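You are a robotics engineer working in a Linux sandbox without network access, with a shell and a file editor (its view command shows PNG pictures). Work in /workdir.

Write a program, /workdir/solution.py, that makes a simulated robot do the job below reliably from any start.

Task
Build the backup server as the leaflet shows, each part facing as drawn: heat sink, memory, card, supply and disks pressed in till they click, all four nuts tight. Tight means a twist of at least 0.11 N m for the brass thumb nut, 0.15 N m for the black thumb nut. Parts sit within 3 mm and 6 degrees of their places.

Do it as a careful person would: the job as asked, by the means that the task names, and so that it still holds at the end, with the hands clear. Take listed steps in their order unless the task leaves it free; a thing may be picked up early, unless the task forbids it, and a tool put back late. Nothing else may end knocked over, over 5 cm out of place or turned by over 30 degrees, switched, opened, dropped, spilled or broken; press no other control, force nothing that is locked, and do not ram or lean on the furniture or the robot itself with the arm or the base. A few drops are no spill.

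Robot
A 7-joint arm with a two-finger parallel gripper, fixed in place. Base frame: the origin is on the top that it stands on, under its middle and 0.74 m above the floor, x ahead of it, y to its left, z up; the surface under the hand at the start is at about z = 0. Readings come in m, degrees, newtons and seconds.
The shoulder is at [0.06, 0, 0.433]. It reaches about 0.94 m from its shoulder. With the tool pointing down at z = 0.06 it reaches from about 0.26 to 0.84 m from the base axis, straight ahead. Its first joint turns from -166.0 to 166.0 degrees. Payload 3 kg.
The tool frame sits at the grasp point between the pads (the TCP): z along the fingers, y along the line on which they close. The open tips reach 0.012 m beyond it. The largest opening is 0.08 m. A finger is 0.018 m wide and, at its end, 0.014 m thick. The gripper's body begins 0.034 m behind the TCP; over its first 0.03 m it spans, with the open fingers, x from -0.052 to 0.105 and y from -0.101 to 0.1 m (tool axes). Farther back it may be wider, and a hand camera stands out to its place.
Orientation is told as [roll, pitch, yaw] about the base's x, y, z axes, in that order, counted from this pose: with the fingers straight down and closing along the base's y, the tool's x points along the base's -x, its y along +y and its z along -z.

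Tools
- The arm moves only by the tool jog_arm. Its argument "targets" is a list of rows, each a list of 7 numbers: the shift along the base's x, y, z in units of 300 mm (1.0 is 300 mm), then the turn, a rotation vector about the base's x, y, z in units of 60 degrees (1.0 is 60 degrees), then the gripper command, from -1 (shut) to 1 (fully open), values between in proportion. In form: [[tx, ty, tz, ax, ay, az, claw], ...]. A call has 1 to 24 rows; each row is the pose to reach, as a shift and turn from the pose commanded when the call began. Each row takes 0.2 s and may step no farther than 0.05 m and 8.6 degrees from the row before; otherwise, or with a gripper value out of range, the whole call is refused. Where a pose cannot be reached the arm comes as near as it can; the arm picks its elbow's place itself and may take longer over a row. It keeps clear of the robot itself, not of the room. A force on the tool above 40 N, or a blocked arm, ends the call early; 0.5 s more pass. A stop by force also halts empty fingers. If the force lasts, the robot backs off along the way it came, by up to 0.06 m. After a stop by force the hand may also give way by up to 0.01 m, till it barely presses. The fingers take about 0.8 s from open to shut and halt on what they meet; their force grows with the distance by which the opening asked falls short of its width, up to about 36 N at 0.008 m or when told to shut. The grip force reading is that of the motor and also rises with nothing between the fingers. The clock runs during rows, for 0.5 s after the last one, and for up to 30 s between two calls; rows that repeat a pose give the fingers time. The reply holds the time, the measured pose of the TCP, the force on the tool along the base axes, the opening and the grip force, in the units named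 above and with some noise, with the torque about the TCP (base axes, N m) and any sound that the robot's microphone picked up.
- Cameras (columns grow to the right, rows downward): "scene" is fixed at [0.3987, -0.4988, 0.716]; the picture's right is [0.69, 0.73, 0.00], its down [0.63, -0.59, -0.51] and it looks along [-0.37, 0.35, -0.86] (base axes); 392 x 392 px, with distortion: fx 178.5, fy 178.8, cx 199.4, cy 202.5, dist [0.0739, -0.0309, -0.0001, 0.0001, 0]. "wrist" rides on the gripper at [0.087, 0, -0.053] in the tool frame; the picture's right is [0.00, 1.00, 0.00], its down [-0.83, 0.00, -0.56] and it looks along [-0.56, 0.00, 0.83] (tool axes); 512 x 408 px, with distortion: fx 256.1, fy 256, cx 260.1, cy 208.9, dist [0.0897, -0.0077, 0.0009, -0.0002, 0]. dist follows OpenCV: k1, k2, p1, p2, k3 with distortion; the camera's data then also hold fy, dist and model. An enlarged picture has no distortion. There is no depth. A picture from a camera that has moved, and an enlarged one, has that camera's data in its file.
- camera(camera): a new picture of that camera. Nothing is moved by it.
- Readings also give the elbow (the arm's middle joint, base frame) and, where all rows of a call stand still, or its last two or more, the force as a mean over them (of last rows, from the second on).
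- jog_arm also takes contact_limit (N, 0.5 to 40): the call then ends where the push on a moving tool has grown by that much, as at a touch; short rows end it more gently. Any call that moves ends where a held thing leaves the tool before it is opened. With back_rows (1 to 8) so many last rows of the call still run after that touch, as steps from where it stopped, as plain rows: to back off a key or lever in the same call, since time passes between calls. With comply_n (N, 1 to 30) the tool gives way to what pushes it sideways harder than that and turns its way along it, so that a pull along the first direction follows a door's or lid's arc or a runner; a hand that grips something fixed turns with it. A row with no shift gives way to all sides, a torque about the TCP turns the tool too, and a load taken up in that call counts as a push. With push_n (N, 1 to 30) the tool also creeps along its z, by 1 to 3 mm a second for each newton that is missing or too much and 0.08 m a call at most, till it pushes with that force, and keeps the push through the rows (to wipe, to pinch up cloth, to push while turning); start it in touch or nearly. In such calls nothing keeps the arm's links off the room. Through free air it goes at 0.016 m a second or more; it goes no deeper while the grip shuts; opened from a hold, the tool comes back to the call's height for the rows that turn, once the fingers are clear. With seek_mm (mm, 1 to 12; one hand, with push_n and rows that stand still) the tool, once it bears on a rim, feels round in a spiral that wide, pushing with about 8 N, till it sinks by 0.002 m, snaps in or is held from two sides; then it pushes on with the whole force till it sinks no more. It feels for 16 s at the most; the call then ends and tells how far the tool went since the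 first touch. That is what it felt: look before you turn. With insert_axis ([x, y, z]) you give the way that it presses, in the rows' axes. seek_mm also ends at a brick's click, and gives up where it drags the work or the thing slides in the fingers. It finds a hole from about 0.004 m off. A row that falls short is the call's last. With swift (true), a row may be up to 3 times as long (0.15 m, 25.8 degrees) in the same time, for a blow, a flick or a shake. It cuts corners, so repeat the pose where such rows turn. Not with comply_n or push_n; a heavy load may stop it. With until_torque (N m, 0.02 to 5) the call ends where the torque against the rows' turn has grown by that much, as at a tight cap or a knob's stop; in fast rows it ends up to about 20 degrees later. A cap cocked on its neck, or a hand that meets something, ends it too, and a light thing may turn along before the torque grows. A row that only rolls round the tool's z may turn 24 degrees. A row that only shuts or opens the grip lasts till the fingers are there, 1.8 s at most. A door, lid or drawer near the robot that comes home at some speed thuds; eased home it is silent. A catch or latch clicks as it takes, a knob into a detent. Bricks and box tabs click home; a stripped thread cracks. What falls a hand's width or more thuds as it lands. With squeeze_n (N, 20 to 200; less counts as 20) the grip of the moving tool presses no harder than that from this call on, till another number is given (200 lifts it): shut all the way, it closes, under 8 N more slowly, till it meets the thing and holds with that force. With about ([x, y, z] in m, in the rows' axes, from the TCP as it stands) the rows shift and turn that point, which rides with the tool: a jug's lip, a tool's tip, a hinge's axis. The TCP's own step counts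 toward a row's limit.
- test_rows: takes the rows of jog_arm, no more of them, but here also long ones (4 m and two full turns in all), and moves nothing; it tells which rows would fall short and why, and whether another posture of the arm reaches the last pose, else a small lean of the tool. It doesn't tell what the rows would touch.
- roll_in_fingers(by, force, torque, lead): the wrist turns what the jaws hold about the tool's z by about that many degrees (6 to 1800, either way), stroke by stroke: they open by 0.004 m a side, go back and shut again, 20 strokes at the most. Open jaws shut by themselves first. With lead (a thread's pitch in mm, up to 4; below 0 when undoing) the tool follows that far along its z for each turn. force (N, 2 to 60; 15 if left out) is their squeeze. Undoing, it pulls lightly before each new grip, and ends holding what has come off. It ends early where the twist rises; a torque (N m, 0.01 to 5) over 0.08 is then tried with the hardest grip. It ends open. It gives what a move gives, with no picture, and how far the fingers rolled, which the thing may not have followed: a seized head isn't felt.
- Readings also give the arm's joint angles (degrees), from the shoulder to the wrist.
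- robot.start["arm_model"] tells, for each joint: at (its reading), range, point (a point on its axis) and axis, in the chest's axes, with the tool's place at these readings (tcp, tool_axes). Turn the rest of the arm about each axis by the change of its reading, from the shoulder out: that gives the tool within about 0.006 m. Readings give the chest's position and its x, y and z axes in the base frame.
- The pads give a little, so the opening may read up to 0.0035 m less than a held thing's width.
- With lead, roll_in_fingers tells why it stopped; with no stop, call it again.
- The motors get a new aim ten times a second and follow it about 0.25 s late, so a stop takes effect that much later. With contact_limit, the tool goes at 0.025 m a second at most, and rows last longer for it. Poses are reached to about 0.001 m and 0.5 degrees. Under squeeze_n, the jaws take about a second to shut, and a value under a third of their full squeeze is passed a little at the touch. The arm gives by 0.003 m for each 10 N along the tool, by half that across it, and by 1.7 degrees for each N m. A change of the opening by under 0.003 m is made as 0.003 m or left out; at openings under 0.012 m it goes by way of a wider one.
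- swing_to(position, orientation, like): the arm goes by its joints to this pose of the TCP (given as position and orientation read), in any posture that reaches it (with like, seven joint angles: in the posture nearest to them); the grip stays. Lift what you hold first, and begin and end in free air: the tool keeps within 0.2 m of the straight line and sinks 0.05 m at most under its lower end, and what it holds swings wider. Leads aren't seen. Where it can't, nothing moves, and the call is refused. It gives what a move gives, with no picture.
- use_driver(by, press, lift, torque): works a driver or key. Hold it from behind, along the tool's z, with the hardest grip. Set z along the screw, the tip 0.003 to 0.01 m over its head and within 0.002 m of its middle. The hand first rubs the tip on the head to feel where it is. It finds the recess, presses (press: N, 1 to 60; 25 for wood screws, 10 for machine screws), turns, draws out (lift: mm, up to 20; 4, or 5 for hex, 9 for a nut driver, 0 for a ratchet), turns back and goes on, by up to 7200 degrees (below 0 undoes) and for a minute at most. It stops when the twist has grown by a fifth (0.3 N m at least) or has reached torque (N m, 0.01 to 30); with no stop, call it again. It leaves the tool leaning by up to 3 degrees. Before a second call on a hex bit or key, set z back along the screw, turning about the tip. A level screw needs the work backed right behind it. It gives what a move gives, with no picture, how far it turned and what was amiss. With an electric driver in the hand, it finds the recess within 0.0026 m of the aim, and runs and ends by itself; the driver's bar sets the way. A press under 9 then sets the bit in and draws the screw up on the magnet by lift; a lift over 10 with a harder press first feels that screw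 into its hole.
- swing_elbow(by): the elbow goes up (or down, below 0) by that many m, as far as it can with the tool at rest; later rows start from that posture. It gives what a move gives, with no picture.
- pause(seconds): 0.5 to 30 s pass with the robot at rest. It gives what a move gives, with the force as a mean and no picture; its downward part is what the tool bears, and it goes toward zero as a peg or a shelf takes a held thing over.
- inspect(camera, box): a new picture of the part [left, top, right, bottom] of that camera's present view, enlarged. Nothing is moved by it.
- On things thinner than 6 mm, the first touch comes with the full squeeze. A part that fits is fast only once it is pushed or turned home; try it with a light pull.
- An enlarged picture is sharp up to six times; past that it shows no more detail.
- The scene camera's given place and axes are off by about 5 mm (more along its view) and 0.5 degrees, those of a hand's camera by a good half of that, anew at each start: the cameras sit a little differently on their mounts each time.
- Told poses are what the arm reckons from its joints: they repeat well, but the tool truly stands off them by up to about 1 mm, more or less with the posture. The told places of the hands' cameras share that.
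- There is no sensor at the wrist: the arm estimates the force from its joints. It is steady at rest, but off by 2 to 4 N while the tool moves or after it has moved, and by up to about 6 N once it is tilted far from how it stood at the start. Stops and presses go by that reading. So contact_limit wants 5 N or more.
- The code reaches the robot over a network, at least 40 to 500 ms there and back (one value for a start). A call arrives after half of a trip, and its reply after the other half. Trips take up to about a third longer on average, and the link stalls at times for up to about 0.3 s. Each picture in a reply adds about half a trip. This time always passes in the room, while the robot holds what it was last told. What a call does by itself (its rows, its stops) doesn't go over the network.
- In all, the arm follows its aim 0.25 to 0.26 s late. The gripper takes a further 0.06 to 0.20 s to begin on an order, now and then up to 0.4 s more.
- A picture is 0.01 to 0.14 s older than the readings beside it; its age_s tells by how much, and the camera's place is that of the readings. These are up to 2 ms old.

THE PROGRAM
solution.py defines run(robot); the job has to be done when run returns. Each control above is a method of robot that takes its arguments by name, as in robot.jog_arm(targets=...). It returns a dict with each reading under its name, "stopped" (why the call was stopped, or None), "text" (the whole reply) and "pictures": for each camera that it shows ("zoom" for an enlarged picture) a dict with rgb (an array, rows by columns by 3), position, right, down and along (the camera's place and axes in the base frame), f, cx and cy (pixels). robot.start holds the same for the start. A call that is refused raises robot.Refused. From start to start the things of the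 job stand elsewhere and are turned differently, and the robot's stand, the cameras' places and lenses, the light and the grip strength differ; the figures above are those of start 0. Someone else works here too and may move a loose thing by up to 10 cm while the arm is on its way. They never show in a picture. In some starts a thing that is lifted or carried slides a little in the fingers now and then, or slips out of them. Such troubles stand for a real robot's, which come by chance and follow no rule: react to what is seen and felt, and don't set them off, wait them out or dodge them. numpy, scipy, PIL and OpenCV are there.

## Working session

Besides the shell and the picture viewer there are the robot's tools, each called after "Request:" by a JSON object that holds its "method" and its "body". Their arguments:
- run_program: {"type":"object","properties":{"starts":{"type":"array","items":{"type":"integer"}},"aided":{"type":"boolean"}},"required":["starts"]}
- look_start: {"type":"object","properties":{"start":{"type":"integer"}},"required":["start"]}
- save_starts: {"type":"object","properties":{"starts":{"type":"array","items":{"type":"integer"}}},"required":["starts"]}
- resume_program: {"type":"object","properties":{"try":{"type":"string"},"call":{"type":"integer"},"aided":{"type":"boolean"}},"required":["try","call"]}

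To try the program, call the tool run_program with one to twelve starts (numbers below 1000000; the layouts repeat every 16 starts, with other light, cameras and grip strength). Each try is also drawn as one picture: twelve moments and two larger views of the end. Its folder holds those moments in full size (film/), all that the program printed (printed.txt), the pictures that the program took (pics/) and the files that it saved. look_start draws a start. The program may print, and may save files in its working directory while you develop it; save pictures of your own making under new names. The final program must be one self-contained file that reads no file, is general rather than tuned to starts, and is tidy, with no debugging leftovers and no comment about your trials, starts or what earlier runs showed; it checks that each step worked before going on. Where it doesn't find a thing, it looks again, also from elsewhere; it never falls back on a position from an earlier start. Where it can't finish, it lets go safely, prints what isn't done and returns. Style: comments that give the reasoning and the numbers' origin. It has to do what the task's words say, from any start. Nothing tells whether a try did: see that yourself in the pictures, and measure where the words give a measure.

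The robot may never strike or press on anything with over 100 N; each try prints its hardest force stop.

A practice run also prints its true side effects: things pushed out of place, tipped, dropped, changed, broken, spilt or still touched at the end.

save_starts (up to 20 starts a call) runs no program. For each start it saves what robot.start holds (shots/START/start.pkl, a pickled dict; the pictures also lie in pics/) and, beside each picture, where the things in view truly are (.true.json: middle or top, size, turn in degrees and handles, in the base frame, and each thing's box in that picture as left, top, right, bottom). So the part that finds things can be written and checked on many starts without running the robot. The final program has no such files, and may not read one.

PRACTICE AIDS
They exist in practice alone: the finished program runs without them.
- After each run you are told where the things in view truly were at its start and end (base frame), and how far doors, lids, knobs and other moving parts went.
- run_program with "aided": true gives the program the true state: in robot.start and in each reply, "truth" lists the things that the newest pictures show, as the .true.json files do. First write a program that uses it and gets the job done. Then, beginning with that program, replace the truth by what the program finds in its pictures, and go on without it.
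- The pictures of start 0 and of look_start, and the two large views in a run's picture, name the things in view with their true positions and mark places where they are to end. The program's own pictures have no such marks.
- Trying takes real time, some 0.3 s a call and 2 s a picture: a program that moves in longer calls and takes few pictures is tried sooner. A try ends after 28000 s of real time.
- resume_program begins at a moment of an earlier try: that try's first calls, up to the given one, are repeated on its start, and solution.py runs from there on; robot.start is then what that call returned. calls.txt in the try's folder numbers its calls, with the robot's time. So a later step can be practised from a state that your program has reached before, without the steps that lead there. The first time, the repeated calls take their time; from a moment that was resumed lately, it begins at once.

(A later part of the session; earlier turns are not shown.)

```bash
cd /workdir && cat src/40_parts.py src/70_main.py && sed -n 1,230p src/45_scene.py
```

```text
# ---------------------------------------------------------------------------------------------------------------------
# The kit. Sizes are measured from close pictures, to about 0.1 mm. Each part's origin is the middle of its underside,
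# and its axes are those of the chassis when it faces as the leaflet draws it: x towards the disks, y to the supply.
# ---------------------------------------------------------------------------------------------------------------------

FLOOR, STANDOFF, BOARD_TOP, SHOULDER_OF_POST = 8, 15, 3, 108.7
BOARD_PLACE = (-82, -35)
HOLES = ((-53, -50), (53, 44))  # in the board; the studs stand under them
STUD_TOP, POST_TOP = 30, 131
SOCKET, CHIPSET, CARD_SLOT, MEMORY_SLOTS = (32, -30), (-17, -9), (-52, -4), ((-16, 28), (-16, 51))
SUPPLY_PLACE, FAN_PLACES, POSTS = (-85, 73), ((12, -50), (12, 50)), ((76, -90), (76, 90))
BAYS = [(100, 26 * (i - 2.5)) for i in range(6)]
DISK_ORDER = ("blue", "orange", "blue", "blue", "orange", "blue")


def pockets(places, length, width, z, colour):
    """Solids and lines of pockets. Their rims are flat for 1.65 mm and then slope inwards, to lead a part in."""
    return ([block(about(x, length), about(y, width), z, colour) for x, y in places],
            [frame(about(x, length - 3.3), about(y, width - 3.3), z[1]) for x, y in places])


def assembled(*groups):
    return Shape(*([item for group in groups for item in group[i]] for i in range(2)))


def chassis_shape():
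    x, y = (-155, 155), (-110.6, 108)
    walls = [block(span, y, (0, 22), "steel") for span in ((-155, -152.3), (152.3, 155))]
    walls += [block(x, span, (0, 22), "steel") for span in ((-110.6, -107.9), (105.3, 108))]
    solids, lines = walls + [block(x, y, (0, FLOOR))], [frame((-152.3, 152.3), (-107.9, 105.3), FLOOR)]
    for hole in itertools.product(*zip(*HOLES)):
        place = np.add(BOARD_PLACE, hole)
        solids.append(rod(*place, 11.2, (FLOOR, STANDOFF), "brass"))
        if hole in HOLES:
            solids.append(rod(*place, 4.9, (STANDOFF, STUD_TOP - 1.6), "steel"))
    for place in POSTS:
        solids += [rod(*place, 10.4, (FLOOR, SHOULDER_OF_POST)),
                   rod(*place, 6, (SHOULDER_OF_POST, POST_TOP - 1.7), "steel")]
        top = ring((*place, SHOULDER_OF_POST), 12.1, sides=6, phase=30)
        lines += [top, np.stack([top[:, 0], top[:, 0] * [1, 1, 0] + FLOOR * MM * Z], 1)]
    return assembled((solids, lines), pockets([SUPPLY_PLACE], 117.3, 51.3, (FLOOR, 22), "steel"),
                     pockets(FAN_PLACES, 22.2, 57.2, (FLOOR, 32), "black"),
                     pockets(BAYS, 79, 21.1, (FLOOR, 63), "dark"))


def board_shape():
    x, y = SOCKET
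    solids = [block(130, 125, (0, BOARD_TOP), "green"),
              block(about(CHIPSET[0], 22), about(CHIPSET[1], 22), (BOARD_TOP, 23), "black"),
              block(about(x, 13.6), about(y, 13.6), (BOARD_TOP, 3.2), "dark"),
              block(about(x, 35.4), about(y, 35.4), (BOARD_TOP, 3.1), "brass")]
    for a in SIDES:
        solids += [block(about(x + a * 19.8, 1.8), about(y, 41.4), (BOARD_TOP, 6), "pale"),
                   block(about(x, 41.4), about(y + a * 19.8, 1.8), (BOARD_TOP, 6), "pale")]
        for b in SIDES:  # the corner brackets that take the heat sink
            solids += [block(about(x + a * 25.8, 1.6), about(y + b * 21.1, 11), (BOARD_TOP, 15), "black"),
                       block(about(x + a * 21.1, 11), about(y + b * 25.8, 1.6), (BOARD_TOP, 15), "black")]
    return assembled((solids, [ring((*hole, BOARD_TOP), 6.8) for hole in HOLES]),
                     pockets([CARD_SLOT], 10.55, 51.25, (BOARD_TOP, 10), "pale"),
                     pockets(MEMORY_SLOTS, 75.2, 10.55, (BOARD_TOP, 10), "blue"))


def disk_shape(colour):
    label = [loop(np.array([[-29.5, -5.9, 13.3], [29.5, -5.9, 13.3], [29.5, -5.9, 86.7], [-29.5, -5.9, 86.7]]) * MM)]
    return Shape([block(69.7, 11.8, (0, 94.8), "steel"), block(69.7, 11.8, (94.8, 100), colour),
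                  block((3.2, 32.6), 9.6, (100, 119.6), colour), block(71, 13, (0, 20))], label)


def nut_shape(head, neck, neck_height, bore, colour):
    top = neck_height + 10
    return Shape([rod(0, 0, head, (neck_height, top), colour), rod(0, 0, neck, (0, neck_height), colour)],
                 [ring((0, 0, z), bore) for z in (0, top)])


RESTS = {"upright": np.eye(3), "on +x": rot(1, 90), "on -x": rot(1, -90), "on +y": rot(0, -90), "on -y": rot(0, 90),
         "upside down": rot(1, 180)}


class Kind:
    """A sort of part: its looks, its bulk, the turn after which it is the same again, and how many the kit has."""

    def __init__(self, name, colour, shape, hull, period, count=1):
        self.name, self.colour, self.shape, self.hull = name, colour, shape, Boxes.of(hull)
        self.period, self.count = period, count
        # Nuts are round, and they come lying any way up.
        self.rests = ["upright", "on +x", "upside down"] if period == 0 else list(RESTS)
        self.usual_rests = self.rests if period == 0 else ["upright"]

    def rest_at(self, pose):
        """The way of resting that a pose comes nearest to."""
        return max(RESTS, key=lambda rest: RESTS[rest][2] @ pose.R[2])

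    def colour_in(self, rest):
        """The most telling colour: the supply's label and the processor's lid may be out of sight."""
        hidden = self is SUPPLY and rest != "upright" or self is PROCESSOR and rest == "upside down"
        return self.shape.colours[0] if hidden else self.colour


def span(place, length, width, low, high):
    return *about(place[0], length), *about(place[1], width), low, high


MIDDLE = (0, 0)
CHASSIS = Kind("chassis", "dark", chassis_shape(),
               [(-155, 155, -111, 108, 0, FLOOR), (-155, -152, -111, 108, 0, 22), (152, 155, -111, 108, 0, 22),
                (-155, 155, -111, -108, 0, 22), (-155, 155, 105, 108, 0, 22), (60.5, 139.5, -76, 76, 0, 63),
                span(SUPPLY_PLACE, 117, 51, 0, 22)] + [span(p, 22, 57, 0, 32) for p in FAN_PLACES]
               + [span(p, 11, 11, 0, SHOULDER_OF_POST) for p in POSTS] + [span(p, 6, 6, 0, POST_TOP) for p in POSTS]
               + [span(np.add(BOARD_PLACE, h), 5, 5, 0, STUD_TOP) for h in HOLES], 360)
BOARD = Kind("mainboard", "green", board_shape(),
             [span(MIDDLE, 130, 125, 0, BOARD_TOP), span(CHIPSET, 22, 22, 0, 23), span(CARD_SLOT, 10.5, 51, 0, 10),
              span(SOCKET, 41, 41, 0, BOARD_TOP)] + [span(p, 75, 10.5, 0, 10) for p in MEMORY_SLOTS]
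             + [span(np.add(SOCKET, (a * 21, b * 21)), 11, 11, 0, 15) for a in SIDES for b in SIDES], 360)
BRASS_NUT = Kind("brass thumb nut", "brass", nut_shape(19, 12.8, 12.1, 5.5, "brass"), [span(MIDDLE, 17.5, 17.5, 12, 22), span(MIDDLE, 12.8, 12.8, 0, 12)], 0, 2)
PROCESSOR = Kind("processor", "tin", Shape([block(33.8, 33.8, (0, 1.5), "green"), block(32.3, 32.3, (1.5, 6), "tin")]),
                 [span(MIDDLE, 34, 34, 0, 6)], 90)
HEAT_SINK = Kind("heat sink", "copper", Shape([block(45.8, 45.7, (0, 5.5), "copper")]
                                    + [block(46, about(4.04 * (i - 5.5), 1.75), (5.5, 32), "copper") for i in range(12)]),
                 [span(MIDDLE, 46, 46, 0, 32)], 180)
MEMORY = Kind("memory module", "green", Shape([block(68, 1.6, (0, 30), "green"), block(69, 4, (0, 7))]
                                     + [block(about(16 * (i - 1.5), 12), 3.7, (11, 27.1), "black") for i in range(4)]),
              [span(MIDDLE, 68, 3.7, 0, 30)], 180, 2)
CARD = Kind("card", "red", Shape([block(1.65, 44, (0, 46.1), "red"), block(13.8, (-21.8, -3.1), (28.3, 43.9), "steel"),
                           block(3.7, (0, 16.1), (14.2, 31.1), "black"), block(4, 45, (0, 7))]),
            [span(MIDDLE, 3.7, 44, 0, 46), (-7, 7, -22, -3, 28, 44)], 360)
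SUPPLY = Kind("power supply", "yellow", Shape([block(109.2, 43.3, (0, 39.8), "black"),
                                     block((-49.7, 5.7), 32.2, (39.8, 39.9), "yellow")]),
              [span(MIDDLE, 110, 44, 0, 40)], 360)
FAN = Kind("fan", "grey", Shape([block(15.1, 50, (0, 50.1), "grey"), block(16, 51, (0, 9))], [ring((x, 0, 25.1), 45.8, 0) for x in (-7.5, 7.5)]),
           [span(MIDDLE, 15, 50, 0, 50)], 180, 2)
DISKS = {colour: Kind(colour + " disk", colour, disk_shape(colour), [span(MIDDLE, 70, 12, 0, 100), (3, 33, -5, 5, 100, 120)],
                      360, DISK_ORDER.count(colour)) for colour in ("orange", "blue")}
BAR = Kind("clamp bar", "yellow", Shape([block(16, 202.2, (0, 9.6), "yellow")], [ring((0, y, 9.6), 7.7) for y in (-90, 90)]),
           [span(MIDDLE, 16, 202, 0, 10)], 180)
BLACK_NUT = Kind("black thumb nut", "graphite", nut_shape(24, 14, 8.1, 6.6, "graphite"), [span(MIDDLE, 22, 22, 8, 18), span(MIDDLE, 14, 14, 0, 8)], 0, 2)


def fixture(length, width, z, is_pocket=False):
    """A mat, or a stand or pocket on one."""
    solids, rim = pockets([MIDDLE], length, width, z, "mat")
    return Kind("fixture", "mat", Shape(solids, rim * is_pocket), [span(MIDDLE, length, width, *z)], 180)


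# What keeps a part upright on its mat, in the part's frame.
HOLDERS = {PROCESSOR: fixture(24, 24, (-8, 0)), MEMORY: fixture(76, 11.5, (0, 8), True),
           CARD: fixture(11.5, 52, (0, 8), True), FAN: fixture(23, 58.3, (0, 10), True),
           **dict.fromkeys(DISKS.values(), fixture(78.3, 20.3, (0, 22), True))}
# The leaflet is an A3 sheet that leans back at 60 degrees, 8 mm up from where its plane meets the table.
LEAFLET_SLOPE = Pose(R=rot(0, 60)) @ at(0, 8, 0)
LEAFLET_FRAMES = [frame(420, (0, 297), 0), frame(402, (8, 94), 0), frame(402, (95, 182), 0), frame((-122, -41), (8, 182), 0)]
LEAFLET = Kind("leaflet", "pale", Shape([block(420, (4, 5), (0, 1))], [LEAFLET_SLOPE @ f for f in LEAFLET_FRAMES]), [], 360)
LEAFLET.hull = Boxes.join([Boxes.of([(-212, 212, 0, 299, -150, 0)]).placed(LEAFLET_SLOPE), Boxes.of([(-212, 212, 3, 160, 0, 8)])])
LEAFLET_SHEET = Shape([block(420, (0, 297), (-2, 0))])
LEAFLET_GROUND = Boxes.of([(-212, 212, 0, 400, 0, 8)])  # covered by it, or out of reach behind it
# Large things come first, so that small ones are not mistaken for details of them.
KINDS = [BOARD, SUPPLY, BAR, *DISKS.values(), HEAT_SINK, CARD, MEMORY, FAN, PROCESSOR, BRASS_NUT, BLACK_NUT]




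def review(scene, steps):
    """Looks over the finished server; returns the steps whose parts are seen to be out of place."""
    wrong = []
    for x in (-80, 70):
        scene.go_look(scene.chassis.pose @ (np.array([x, 0, 50]) * MM), 0.27)
        for step in steps:
            thing = step.thing
            if abs((scene.chassis.pose.inv @ thing.middle)[0] / MM - x) > 75 or thing.kind is PROCESSOR:
                continue
            view = scene.close_up(thing.pose @ thing.kind.shape.corners, 0.012)
            if view.cover(thing.kind.shape, thing.pose) > 0.3:
                pose, sureness = scene.measure(thing.kind, thing.pose, [view], (1.5, 1.5, 1, 1, 1, 2))
                LOG("  review", thing.kind.name, view.name, sureness, (pose.t - thing.pose.t) / MM)
                if sureness < 0.25 or norm(pose.t - thing.pose.t) > 0.0045:
                    wrong.append(step)
    return wrong


def run(robot):
    scene = Scene(Arm(robot))
    builder, doubtful = Builder(scene), []
    steps = builder.steps
    try:
        for look in (scene.set_up, scene.survey):
            try:
                look()
            except (Trouble, robot.Refused) as trouble:
                print("Looking once more:", trouble)
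                look()
        for step in steps:
            builder.do(step)
        doubtful = review(scene, steps)
    except (Trouble, robot.Refused) as trouble:
        print("Stopped:", trouble)
        builder.give_up()
    left = [step.kind.name for step in steps if not step.done]
    print("Not done: " + ", ".join(left) if left else "The server is built.")
    if doubtful:
        print("Not seen in place at the end: " + ", ".join(step.kind.name for step in doubtful))
# ---------------------------------------------------------------------------------------------------------------------
# The scene: what lies where
# ---------------------------------------------------------------------------------------------------------------------

MAT, STAND = 8 * MM, 16 * MM  # heights of the mats, and of the processor's stand on one
TABLE = Boxes.of([(-1000, 1000, -1000, 1000, -100, 0)])
# Before anything is known: the tallest part is 131 mm, and the leaflet stands somewhere beyond half a metre.
ANY_PART = Boxes.of([(-1000, 1000, -1000, 1000, -100, 140)])
UNKNOWN_ROOM = Boxes.join([ANY_PART] + [Boxes.of([(500, 1000, -200, 200, 0, 270)]).placed(at(0, 0, 0, a)) for a in (-70, -35, 0, 35)])
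# Places to look down from, in the chassis' frame (mm): over the mats at its two ends, then farther afield.
LOOKOUTS = [(320, -90), (290, 100), (-300, 70), (-330, -130), (-430, 40), (-200, -60), (0, -20), (200, 20), (400, 130),
            (500, -180), (200, -260), (-200, -260), (-500, -180)]
SURVEY_HEIGHT = 0.36
SEEN, SURE = 0.45, 0.58  # a part at its true pose shows 0.55 to 0.95 of its edges, a false match seldom 0.5


class Thing:
    def __init__(self, kind, pose):
        self.kind, self.pose = kind, pose
        self.fitted = False  # True once it is built in
        self.level = None  # the height of what it was set down on
        self.views = []  # close pictures from several sides, kept while it lies as it fell
        self.attempts = 0  # at fetching it

    @property
    def hull(self):
        return self.kind.hull.placed(self.pose)

    @property
    def middle(self):
        return self.pose @ self.kind.shape.middle

    @property
    def lowest(self):
        hull = self.hull
        return (hull.centres[:, 2] - (abs(hull.axes[:, 2]) * hull.halves).sum(1)).min()

    def flattened(self):
        """The same part turned about its middle till it lies level, and which of its axes is then upright."""
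        up = np.argmax(abs(self.pose.R[2]))
        upward = self.pose.R[:, up] * np.sign(self.pose.R[2, up])
        turn = Rotation.align_vectors([Z], [upward])[0].as_matrix() @ self.pose.R
        return Thing(self.kind, Pose(self.middle - turn @ self.kind.shape.middle, turn)), np.arange(3) == up

    def gap_to(self, boxes):
        return self.kind.hull.gaps(self.pose.t[None], self.pose.R[None], boxes)[0]

    def overlaps(self, other):
        """Whether two parts reach into each other by more than errors of measuring explain."""
        return self.gap_to(other.hull) < (-0.002 if other.kind is self.kind else -0.005)


def grid(centre, radius, step):
    line = np.arange(-radius, radius + step, step)
    spots = np.stack(np.meshgrid(line, line), -1).reshape(-1, 2)
    return spots[norm(spots) <= radius] + centre[:2]


class Scene:
    """Takes pictures with the wrist camera and keeps track of the things that they show."""

    def __init__(self, arm):
        self.arm = arm
        self.lens = arm.robot.start["pictures"]["wrist"]
        self.camera = arm.pose.inv @ View(self.lens, Pose()).told  # in the tool frame
        self.mount, self.white = Pose(), None
        self.chassis = self.leaflet = None
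        self.things, self.fixtures, self.lost, self.sketches = [], [], [], {}
        self.mat_spots = []  # where the pictures showed the mats' colour
        self.seats = []  # the empty seats that the part which is being sought may have fallen into

    def obstacles(self, *without):
        if self.leaflet is None:
            return UNKNOWN_ROOM
        return Boxes.join([TABLE, self.leaflet.hull] + [t.hull for t in self.things + self.fixtures if t not in without])

    def screens(self):
        hand, plate = (Shape([(c, h + 0.001, False, None) for c, h in zip(boxes.centres, boxes.halves)])
                       for boxes in (fingers(self.arm.width), PLATE))
        sheet = [(LEAFLET_SHEET, self.leaflet.pose @ LEAFLET_SLOPE)] if self.leaflet else []
        return [(hand, self.arm.pose), (plate, Pose())] + sheet + [(t.kind.shape, t.pose) for t in self.things + self.fixtures]

    def shoot(self, box):
        picture = self.arm.robot.inspect(camera="wrist", box=[int(round(b)) for b in box])["pictures"]["zoom"]
        return View(picture, self.mount, self.screens(), self.white)

    def wide(self):
        return self.shoot([0, 0, *self.lens["rgb"].shape[1::-1]])

    def quarters(self):
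        half = np.array(self.lens["rgb"].shape[1::-1]) // 2
        return [self.shoot([*(corner * half), *((corner + 1) * half)]) for corner in np.array([[0, 0], [1, 0], [0, 1], [1, 1]])]

    def close_up(self, points, margin, sought=None):
        """A picture enlarged as far as it still takes in these points with a margin (m); sharp up to six times."""
        local = (self.arm.pose @ self.camera @ self.mount).inv @ points
        depth = np.maximum(local[:, 2:], 0.02)
        flat = local[:, :2] / depth
        pixels = flat * (1 + self.lens["dist"][0] * np.minimum(norm(flat), 1.3) ** 2)[:, None] * self.lens["f"]
        size = np.array(self.lens["rgb"].shape[1::-1])
        low, high = (np.clip(pick(pixels + side * margin / depth * self.lens["f"], 0) + (self.lens["cx"], self.lens["cy"]), 0, size)
                     for pick, side in ((np.min, -1), (np.max, 1)))
        extent = size * max(((high - low) / size).max(), 1 / 6)
        corner = np.clip((low + high - extent) / 2, 0, size - extent)
        view = self.shoot([*corner, *(corner + extent)])
        # The part that is sought may have moved, so it hides nothing at its old place.
        view.screens = [(shape, pose) for shape, pose in view.screens if not sought or pose is not sought.pose]
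        return view

    def go_look(self, target, distance, slant=0, unlike=None):
        """Brings the camera's axis onto a point, by the easiest yaw, and no nearer than is safe. Returns whether it
        got there. The way of looking differs by 22 degrees or more from `unlike`, if that is given."""
        clearance = Clearance(Boxes.join([self.obstacles(), ANY_PART]), self.arm.opening)
        ahead = math.degrees(math.atan2(target[1], target[0]))
        tilt = math.degrees(math.acos(self.camera.R[2, 2]))
        for turn in (0, 35, -35, 70, -70, 110, -110, 180):
            R = tool_turn(ahead + turn, tilt - slant)
            if unlike is not None and R @ self.camera.R[:, 2] @ unit(unlike) > math.cos(math.radians(22)):
                continue
            poses = [Pose(target - R @ (self.camera @ (d * Z)), R) for d in distance + np.arange(0, 0.13, 0.02)]
            poses = list(itertools.compress(poses, clearance.are_open(*clearance.gaps(*stack(poses)))))[:1]
            if poses and clearance.joint_room(poses) > 4 and self.arm.travel(poses, clearance):
                return True
        return False

    def sketch(self, kind, rest):
        if (kind, rest) not in self.sketches:
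            self.sketches[kind, rest] = Sketch(kind.shape, kind.colour_in(rest), RESTS[rest])
        return self.sketches[kind, rest]

    def tint(self, kind, pose, views):
        """The share of a part's most telling colour that the pictures show where it should be."""
        sketch = self.sketch(kind, kind.rest_at(pose))
        points = sketch.rest.inv @ sketch.groups[1][0]
        values = []
        for view in views:
            maps, stride = view.clues(2)
            pixels = view.project(pose @ points[view.in_sight(kind.shape, pose, points)])
            values += list(maps[(*(np.rint(pixels[:, ::-1]).astype(int) // stride).T, sketch.key_layer)])
        return np.sum(values, dtype=float) / 255 / (len(values) + 3)

    def measure(self, kind, guess, views, spread, pivot=None):
        """A part's pose near a guess, and how sure that is, from 0 to 1."""
        views = [v for v in views if v.shows(v.project(guess @ kind.shape.middle), -0.5 * kind.shape.radius * v.f / 0.3)] or views
        pose, share = fit(kind.shape, guess, views, spread, pivot)
        return pose, share * min(1, 0.3 + 1.2 * self.tint(kind, pose, views))

    def candidates(self, kind, views, centre, radius, fallen):
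        """Where round a point the pictures may show a part of this kind: (sureness, pose), best first."""
        found, by_edges = [], fallen and kind.period
        heights = np.arange(0, 0.07, 0.02) if fallen else [0, MAT] + [STAND] * (kind is PROCESSOR)
        if by_edges:  # a box that may lie any way is tried on the straight edges that the pictures show
            edges = edges_in_space(views)
            edges = edges[norm((edges.mean(1) - centre)[:, :2]) < radius + kind.shape.radius][:500]
            middles, turns = boxes_on(edges, kind.hull.halves[0])
            lowest = middles[:, 2] - abs(turns[:, 2]) @ kind.hull.halves[0]
            middles += turns @ (kind.shape.middle - kind.hull.centres[0])
            possible = (lowest > -0.008) & (lowest < 0.12) & (norm((middles - centre)[:, :2]) < radius)
            nearest = np.argmax(turns[:, 2] @ np.array([turn[2] for turn in RESTS.values()]).T, 1)
            LOG("   edges", len(edges), int(possible.sum()))
        for rest in kind.rests if fallen else kind.usual_rests:
            sketch = self.sketch(kind, rest)
            period = 360 if "on" in rest.split() else kind.period
            if by_edges:
                chosen = possible & (nearest == list(RESTS).index(rest))
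                seeds = sketch.from_poses(views, middles[chosen], turns[chosen])
            else:
                seeds = sketch.from_grid(views, self.free_spots(centre, radius, fallen), heights, period, fallen)
            places = sketch.refine(views, *seeds, period, 2 * kind.count + 2, fallen)
            for place, rating in zip(places, sketch.rate(places, views, 0.002, 120, fallen)):
                if rating > 0.45:
                    tip = 1.5 if rest == "upright" and not fallen else 6
                    pose, sureness = self.measure(kind, sketch.pose(place), views, (1.5, 1.5, 2.5, tip, tip, 3))
                    likely = self.likelihood(Thing(kind, pose)) if fallen else 1
                    found.append((math.sqrt(sureness * rating) * likely, pose))
        return sorted(found, key=lambda entry: -entry[0])

    def find_chassis(self):
        """Looks ahead and to both sides till it sees the chassis; returns its pose and the pictures."""
        views = []
        for bearing in (0, -35, 35, -70, 70):
            if self.go_look(rot(2, bearing) @ [0.35, 0, 0], 0.42):
                views.append(self.wide())
                if self.chassis is None:
                    self.white = table_grey(views)
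                for view in views:
                    view.white, view.screens = self.white, view.screens[:2]
                sketch = self.sketch(CHASSIS, "upright")
                seeds = sketch.from_grid(views, lambda step: grid(np.array([0.3, 0]), 0.3, step), [0], 360)
                places = sketch.refine(views, *seeds, 360, 3)
                found = [fit(CHASSIS.shape, sketch.pose(p), views[-1:], (4, 4, 3, 0.4, 0.4, 1)) for p in places]
                pose, share = max(found, key=lambda entry: entry[1], default=(None, 0))
                LOG("chassis", [round(f[1], 2) for f in found])
                if share > (0.45 if self.chassis is None else 0.35):  # later on, parts hide much of it
                    return pose, views
        raise Trouble("the chassis is not to be seen")

    def move_build(self, change):
        for thing in self.things:
            if thing.fitted:
                thing.pose = (change @ thing.pose).squared()

    def set_up(self):
        """Finds the chassis, learns from it how the camera is mounted, and finds the leaflet behind it."""
        self.arm.set_opening(0)
        pose, views = self.find_chassis()
        # Rolling the hand on the spot shows the camera's place about the tool's axis.
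        bearing = math.degrees(math.atan2(pose.t[1], pose.t[0]))
        for yaw in (-85, -10, 65, 140):
            tool = Pose(rot(2, bearing) @ [0.375, 0, 0.26], tool_turn(bearing + yaw))
            if self.arm.travel([tool], Clearance(UNKNOWN_ROOM, 0)):
                views.append(self.wide())
        self.mount, pose = calibrate(CHASSIS.shape, pose, views)
        self.chassis = Thing(CHASSIS, pose)
        self.chassis.fitted = True
        self.things = [self.chassis]
        for view in views:
            view.camera = view.told @ self.mount
            view.screens.append((CHASSIS.shape, pose))
        found = [fit(LEAFLET.shape, pose @ at(x, y, 0), views, (20, 5, 0.3, 0.1, 0.1, 3))
                 for x in (-40, 0, 40) for y in range(135, 250, 12)]
        place, share = max(found, key=lambda entry: entry[1])
        LOG("mount", self.mount.t / MM, turn_between(np.eye(3), self.mount.R), "chassis", pose.t / MM, pose.yaw,
            "leaflet", (pose.inv @ place).t / MM, (pose.inv @ place).yaw, sorted(round(f[1], 2) for f in found)[::-4])
        # A leaflet that was not made out is taken to stand as near as it can.
        self.leaflet = Thing(LEAFLET, place if share > 0.4 else pose @ at(0, 135, 0))

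    def missing(self):
        return [kind for kind in KINDS if sum(thing.kind is kind for thing in self.things) < kind.count]
```

```bash
cd /workdir && sed -n 231,460p src/45_scene.py
```

```text
    def free_spots(self, centre, radius, fallen):
        """A function that gives, for a grid step, the spots to try around a point; only a fallen part lies on others."""
        taken = Boxes.join([t.hull for t in self.things if not fallen] + [LEAFLET_GROUND.placed(self.leaflet.pose)])

        def spots(step):
            places = grid(centre, radius, step)
            offsets = np.pad(places[:, None] - taken.centres[:, :2], ((0, 0), (0, 0), (0, 1)))
            return places[(abs(np.einsum("kji,nkj->nki", taken.axes, offsets)) > taken.halves + 0.004).any(2).all(1)]
        return spots

    def has_room(self, thing):
        is_seated = thing.pose.tilt < 12 and any(norm((seat.t - thing.pose.t)[:2]) < 0.006 for seat in self.seats)
        others = [other for other in self.things + [self.leaflet]
                  if other is not thing and not (is_seated and other.kind in (CHASSIS, BOARD))]  # their hulls have no holes
        return thing.lowest > -0.006 and not any(map(thing.overlaps, others))

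    def likelihood(self, thing):
        """Whether a part can lie like this: 0 inside something else, 1 if its middle is over what it touches.
        Between these is a part that seems to hang in the air, for it may lie on something unknown."""
        if not self.has_room(thing) or thing.gap_to(self.obstacles(thing)) > 0.02:
            return 0
        points = thing.hull.lattice(0.004)
        touching = points[self.obstacles(thing).distances(points) < 0.004, :2].astype(np.float32)
        is_borne = len(touching) and cv2.pointPolygonTest(cv2.convexHull(touching), tuple(thing.middle[:2]), True) > -0.004
        return 1 if is_borne else 0.85

    def levels(self, thing):
        """The heights at which a loose part may rest: table, mat or stand, or the top of something below it."""
        if thing.level is not None:
            return [thing.level]
        others = Boxes.join([other.hull for other in self.things + self.fixtures if other is not thing])
        offsets = np.einsum("kji,kj->ki", others.axes, (thing.middle - others.centres) * [1, 1, 0])
        tops = others.centres[:, 2] + (abs(others.axes[:, 2]) * others.halves).sum(1)
        below = (abs(offsets) < others.halves + 0.003).all(1) & (abs(tops - thing.lowest) < 0.012)
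        return np.unique(np.round([0, MAT] + [STAND] * (thing.kind is PROCESSOR) + list(tops[below]), 4))

    def examine(self, thing, views):
        """Corrects a loose part's pose from close pictures; returns how sure that is."""
        kind, found, levels = thing.kind, [], self.levels(thing)
        guesses = [thing.pose] + [thing.pose @ at(0, 0, 0, 180)] * (kind.period == 360)
        if kind is BAR:  # its long edges fit anywhere along it
            guesses += [thing.pose @ at(0, side * y, 0) for y in (12, 24, 36, 48) for side in SIDES]
        for guess in guesses:
            for spread, doubt in (((4, 4, 5, 12, 12, 6), 0.14), ((2.5, 2.5, 3, 2, 2, 3), 0.1)):
                free, sureness = self.measure(kind, guess, views, spread)
                found.append((sureness - doubt / len(views) ** 2, sureness, free))
            # One picture tells distance and slant poorly. If the part may well lie flat at a known level, it does.
            for start, level in itertools.product((guess, free), levels):
                flat, upright = Thing(kind, start).flattened()
                sight = flat.middle - views[-1].camera.t
                spread = np.r_[np.where(upright, 0.2, 2), np.where(upright, 2.5, 0.05)]
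                pose, sureness = self.measure(kind, flat.pose.shifted(sight * (level - flat.lowest) / sight[2]), views, spread)
                found.append((sureness, sureness, pose))
        _, sureness, pose = max(found, key=lambda entry: entry[0])
        LOG("  examine", [view.name for view in views], kind.name, [round(float(f[1]), 2) for f in found], pose.t / MM, round(pose.yaw), round(pose.tilt, 1))
        if len(views) > 1:  # pictures from several postures agree only to about 0.5 mm
            sureness = np.mean([self.measure(kind, pose, [view], [0.5] * 6)[1] for view in views])
        if kind is FAN:  # it looks the same on each of its four rims
            pose = max((nudged(pose, Pose(kind.shape.middle), np.r_[0, 0, 0, turn * X]) for turn in (0, 90, 180, 270)),
                       key=lambda option: round(3 * option.R[2, 2]))
        if kind.period == 0:  # a round part's spin is free: on its side its y is taken to be level, else it is kept
            on_side = abs(pose.R[2, 2]) < 0.85
            pose = pose @ at(0, 0, 0, math.degrees(math.atan2(pose.R[2, 1], pose.R[2, 0])) if on_side
                             else -(thing.pose.inv @ pose).yaw)
        if sureness > SEEN:
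            thing.pose = pose
        return sureness

    def refresh(self, thing):
        """Measures a loose part anew from close by; returns whether it is still about there."""
        view = self.close_up(thing.pose @ thing.kind.shape.corners, 0.012, thing)
        if thing.views and self.examine(thing, thing.views + [view]) > SEEN:
            if self.measure(thing.kind, thing.pose, [view], [0.3] * 6)[1] > SEEN:  # the older pictures still hold
                return True
        return self.examine(thing, [view]) > SEEN

    def look_again(self, thing):
        """Looks at a loose part from farther off, in case glare or a poor angle hid it."""
        return any(self.go_look(thing.middle, 0.25, slant) and self.refresh(thing) for slant in (35, 5))

    def lose(self, thing):
        self.things.remove(thing)
        self.lost.append(thing)

    def loose(self, kind):
        return [thing for thing in self.things if thing.kind is kind and not thing.fitted]

    def lookouts(self):
        return [self.chassis.pose @ (np.array([x, y, 0]) * MM) for x, y in LOOKOUTS]

    def scan(self, centre):
        """Looks for the missing parts from where the camera is, and checks each in an enlarged picture."""
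        views = self.quarters()
        self.note_mats(views, centre)
        for kind in KINDS:
            known, tried = -1, []
            while kind in self.missing() and known < len(self.things):  # one find may bring out another behind it
                known = len(self.things)
                for promise, guess in self.candidates(kind, views, centre, 0.25, False):
                    thing = Thing(kind, guess)
                    if (promise < 0.45 or kind not in self.missing() or not self.has_room(thing) or len(tried) > 9
                            or any(norm(middle - thing.middle) < 0.004 for middle in tried)):
                        continue
                    tried.append(thing.middle)
                    view = self.close_up(thing.pose @ kind.shape.corners, 0.01)
                    sureness = self.examine(thing, [view]) * view.cover(kind.shape, thing.pose) ** 0.5
                    LOG("  %s %s %.2f" % (view.name, thing.kind.name, sureness), (thing.middle / MM).round(), round(thing.pose.yaw), round(thing.pose.tilt), self.has_room(thing))
                    if sureness > 0.5 and sureness * promise > 0.36 and self.has_room(thing) and thing.lowest < STAND + 0.006:
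                        self.things.append(thing)
                        for view in views:
                            view.screens.append((kind.shape, thing.pose))

    def note_mats(self, views, centre):
        spots = np.pad(grid(centre, 0.3, 0.003), ((0, 0), (0, 1)), constant_values=MAT)
        for view in views:
            pixels = view.project(spots)
            u, v = pixels[view.shows(pixels)].astype(int).T
            self.mat_spots.append(spots[view.shows(pixels)][view.clues(1)[0][v, u, LAYERS["mat"]] > 200])

    def add_fixtures(self):
        """Takes in the two mats, as the largest patches of their colour, and the holders of the parts on them."""
        cell, floor_plan = 0.004, np.zeros((500, 500), np.uint8)
        floor_plan[tuple((np.concatenate(self.mat_spots)[:, 1::-1] / cell + 250).astype(int).clip(0, 499).T)] = 1
        floor_plan = cv2.morphologyEx(floor_plan, cv2.MORPH_OPEN, np.ones((4, 4), np.uint8))
        floor_plan = cv2.morphologyEx(floor_plan, cv2.MORPH_CLOSE, np.ones((3, 3), np.uint8))
        patches = cv2.findContours(floor_plan, cv2.RETR_EXTERNAL, cv2.CHAIN_APPROX_SIMPLE)[0]
        for patch in sorted(patches, key=cv2.contourArea)[-2:]:
            middle, size, yaw = map(np.array, cv2.minAreaRect(patch))
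            pose = Pose([*(middle - 249.5) * cell, 0], rot(2, yaw))
            self.fixtures.append(Thing(fixture(*size * cell / MM, (0, MAT / MM)), pose))
        for thing in self.things:
            if thing.kind in HOLDERS and thing.pose.tilt < 5:
                holder = Thing(HOLDERS[thing.kind], thing.flattened()[0].pose)
                if abs(holder.lowest - MAT) < 0.003:
                    self.fixtures.append(holder)

    def survey(self):
        """Looks over the table, from more and more places, till no part is missing."""
        for target in self.lookouts():
            if self.missing() and self.go_look(target, SURVEY_HEIGHT):
                self.scan(target)
        self.add_fixtures()

    def look_from_two_sides(self, target, distance, shoot):
        """Pictures from two directions, which together tell how high things lie."""
        views = []
        for slant in (12, 25, 35, 5):
            sight = target - views[0].camera.t if views else None
            if self.go_look(target, distance, slant, sight):
                views += shoot()
                if sight is not None:
                    break
        return views

    def check_loose(self, views):
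        """Loses the parts that these pictures should show but do not, for a part that falls knocks others over."""
        for thing in [thing for thing in self.things if not thing.fitted]:
            shape, pose = thing.kind.shape, thing.pose
            if sum(view.cover(shape, pose) for view in views) > 0.7:
                sureness = self.measure(thing.kind, pose, views, (1.5, 1.5, 1, 1, 1, 2))[1]
                LOG("  check", thing.kind.name, sureness, (thing.middle / MM).round())
                if sureness < 0.35:  # from afar, a thin part in its holder shows little more than that
                    self.lose(thing)
                    for view in views:
                        view.screens = [screen for screen in view.screens if screen[1] is not pose]

    def look_closer(self, hunch):
        """The best match for a part near a pose where it may be, and how sure that is."""
        kind, found = hunch.kind, [(0, hunch)]
        views = self.look_from_two_sides(hunch.middle, 0.22, lambda: [self.close_up(hunch.pose @ kind.shape.corners, 0.018)])
        for view in views:
            view.play_down(view.screens)
        for pose in [pose for _, pose in self.candidates(kind, views, hunch.middle, 0.018, True)[:2]] + [hunch.pose] if views else ():
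            thing = Thing(kind, pose)
            thing.views = views
            sureness = self.examine(thing, views) * np.mean([view.cover(kind.shape, thing.pose) for view in views]) ** 0.2
            # A match that came to nothing before, and is still there after a shove, is probably a false one.
            is_stale = any(old.views and old.kind is kind and norm(old.middle - thing.middle) < 0.005 for old in self.lost)
            found.append((sureness * self.likelihood(thing) * (0.75 if is_stale else 1), thing))
            LOG("  closer", views[0].name, len(views), sureness, found[-1][0], (thing.middle / MM).round(), round(thing.pose.yaw), round(thing.pose.tilt))
        return max(found, key=lambda entry: entry[0])

    def search_around(self, centre, doubtful):
        """Looks for the missing parts, which may lie any way up, tilted or on top of others.
        `doubtful` gathers the hunches that a closer look left unsure, with their best matches."""
        views = self.look_from_two_sides(centre, 0.33, self.quarters)
        self.check_loose(views)
        for view in views:
            view.play_down(view.screens)
        for kind in self.missing():
            most = len(doubtful) + 3
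            for promise, guess in self.candidates(kind, views, centre, 0.2, True):
                hunch = Thing(kind, guess)
                if (promise < SEEN or len(doubtful) == most or kind not in self.missing() or not self.has_room(hunch)
                        or any(old.kind is kind and norm(old.middle - hunch.middle) < 0.012 for old, _, _ in doubtful)):
                    continue
                LOG(" hunch", views[0].name, kind.name, promise, (hunch.middle / MM).round(), round(guess.yaw), round(guess.tilt))
                sureness, thing = self.look_closer(hunch)
                if sureness < SURE:
                    doubtful.append((hunch, sureness, thing))
                    continue
                self.things.append(thing)
                for view in views:
                    view.screens.append((kind.shape, thing.pose))
                    view.play_down(view.screens[-1:])

    def find_again(self, kind, seats):
        """Looks for a missing part round where it was last seen. If it is needed now, the search goes on all over."""
        self.arm.set_opening(0)
        self.seats, doubtful = seats, []
        near = [thing for thing in self.lost if thing.kind is kind][-1:]
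        for thing, seat in itertools.product(near, seats):
            if norm((thing.pose.t - seat.t)[:2]) < 0.015:
                sureness, found = self.look_closer(Thing(kind, seat))
                self.things += [found] * bool(sureness > SURE)
        near = [thing.middle * [1, 1, 0] for thing in near]
        farther = sorted(self.lookouts(), key=lambda target: sum(norm(target - spot) for spot in near))
        for i, target in enumerate(near + farther):
            if kind in self.missing() and (i < 3 or not self.loose(kind)):
                self.search_around(target, doubtful)
            # When the likeliest places hold nothing better, a doubtful match is worth a try with the fingers.
            matches = [(sureness, thing) for _, sureness, thing in doubtful
                       if thing.kind is kind and sureness > (0.52 if i < 6 else SEEN) and self.has_room(thing)]
            if i >= 2 and matches and not self.loose(kind):
                self.things.append(max(matches, key=lambda entry: entry[0])[1])
        self.seats = []
        if not self.loose(kind):
            raise Lost("the " + kind.name + " is not to be found")
```

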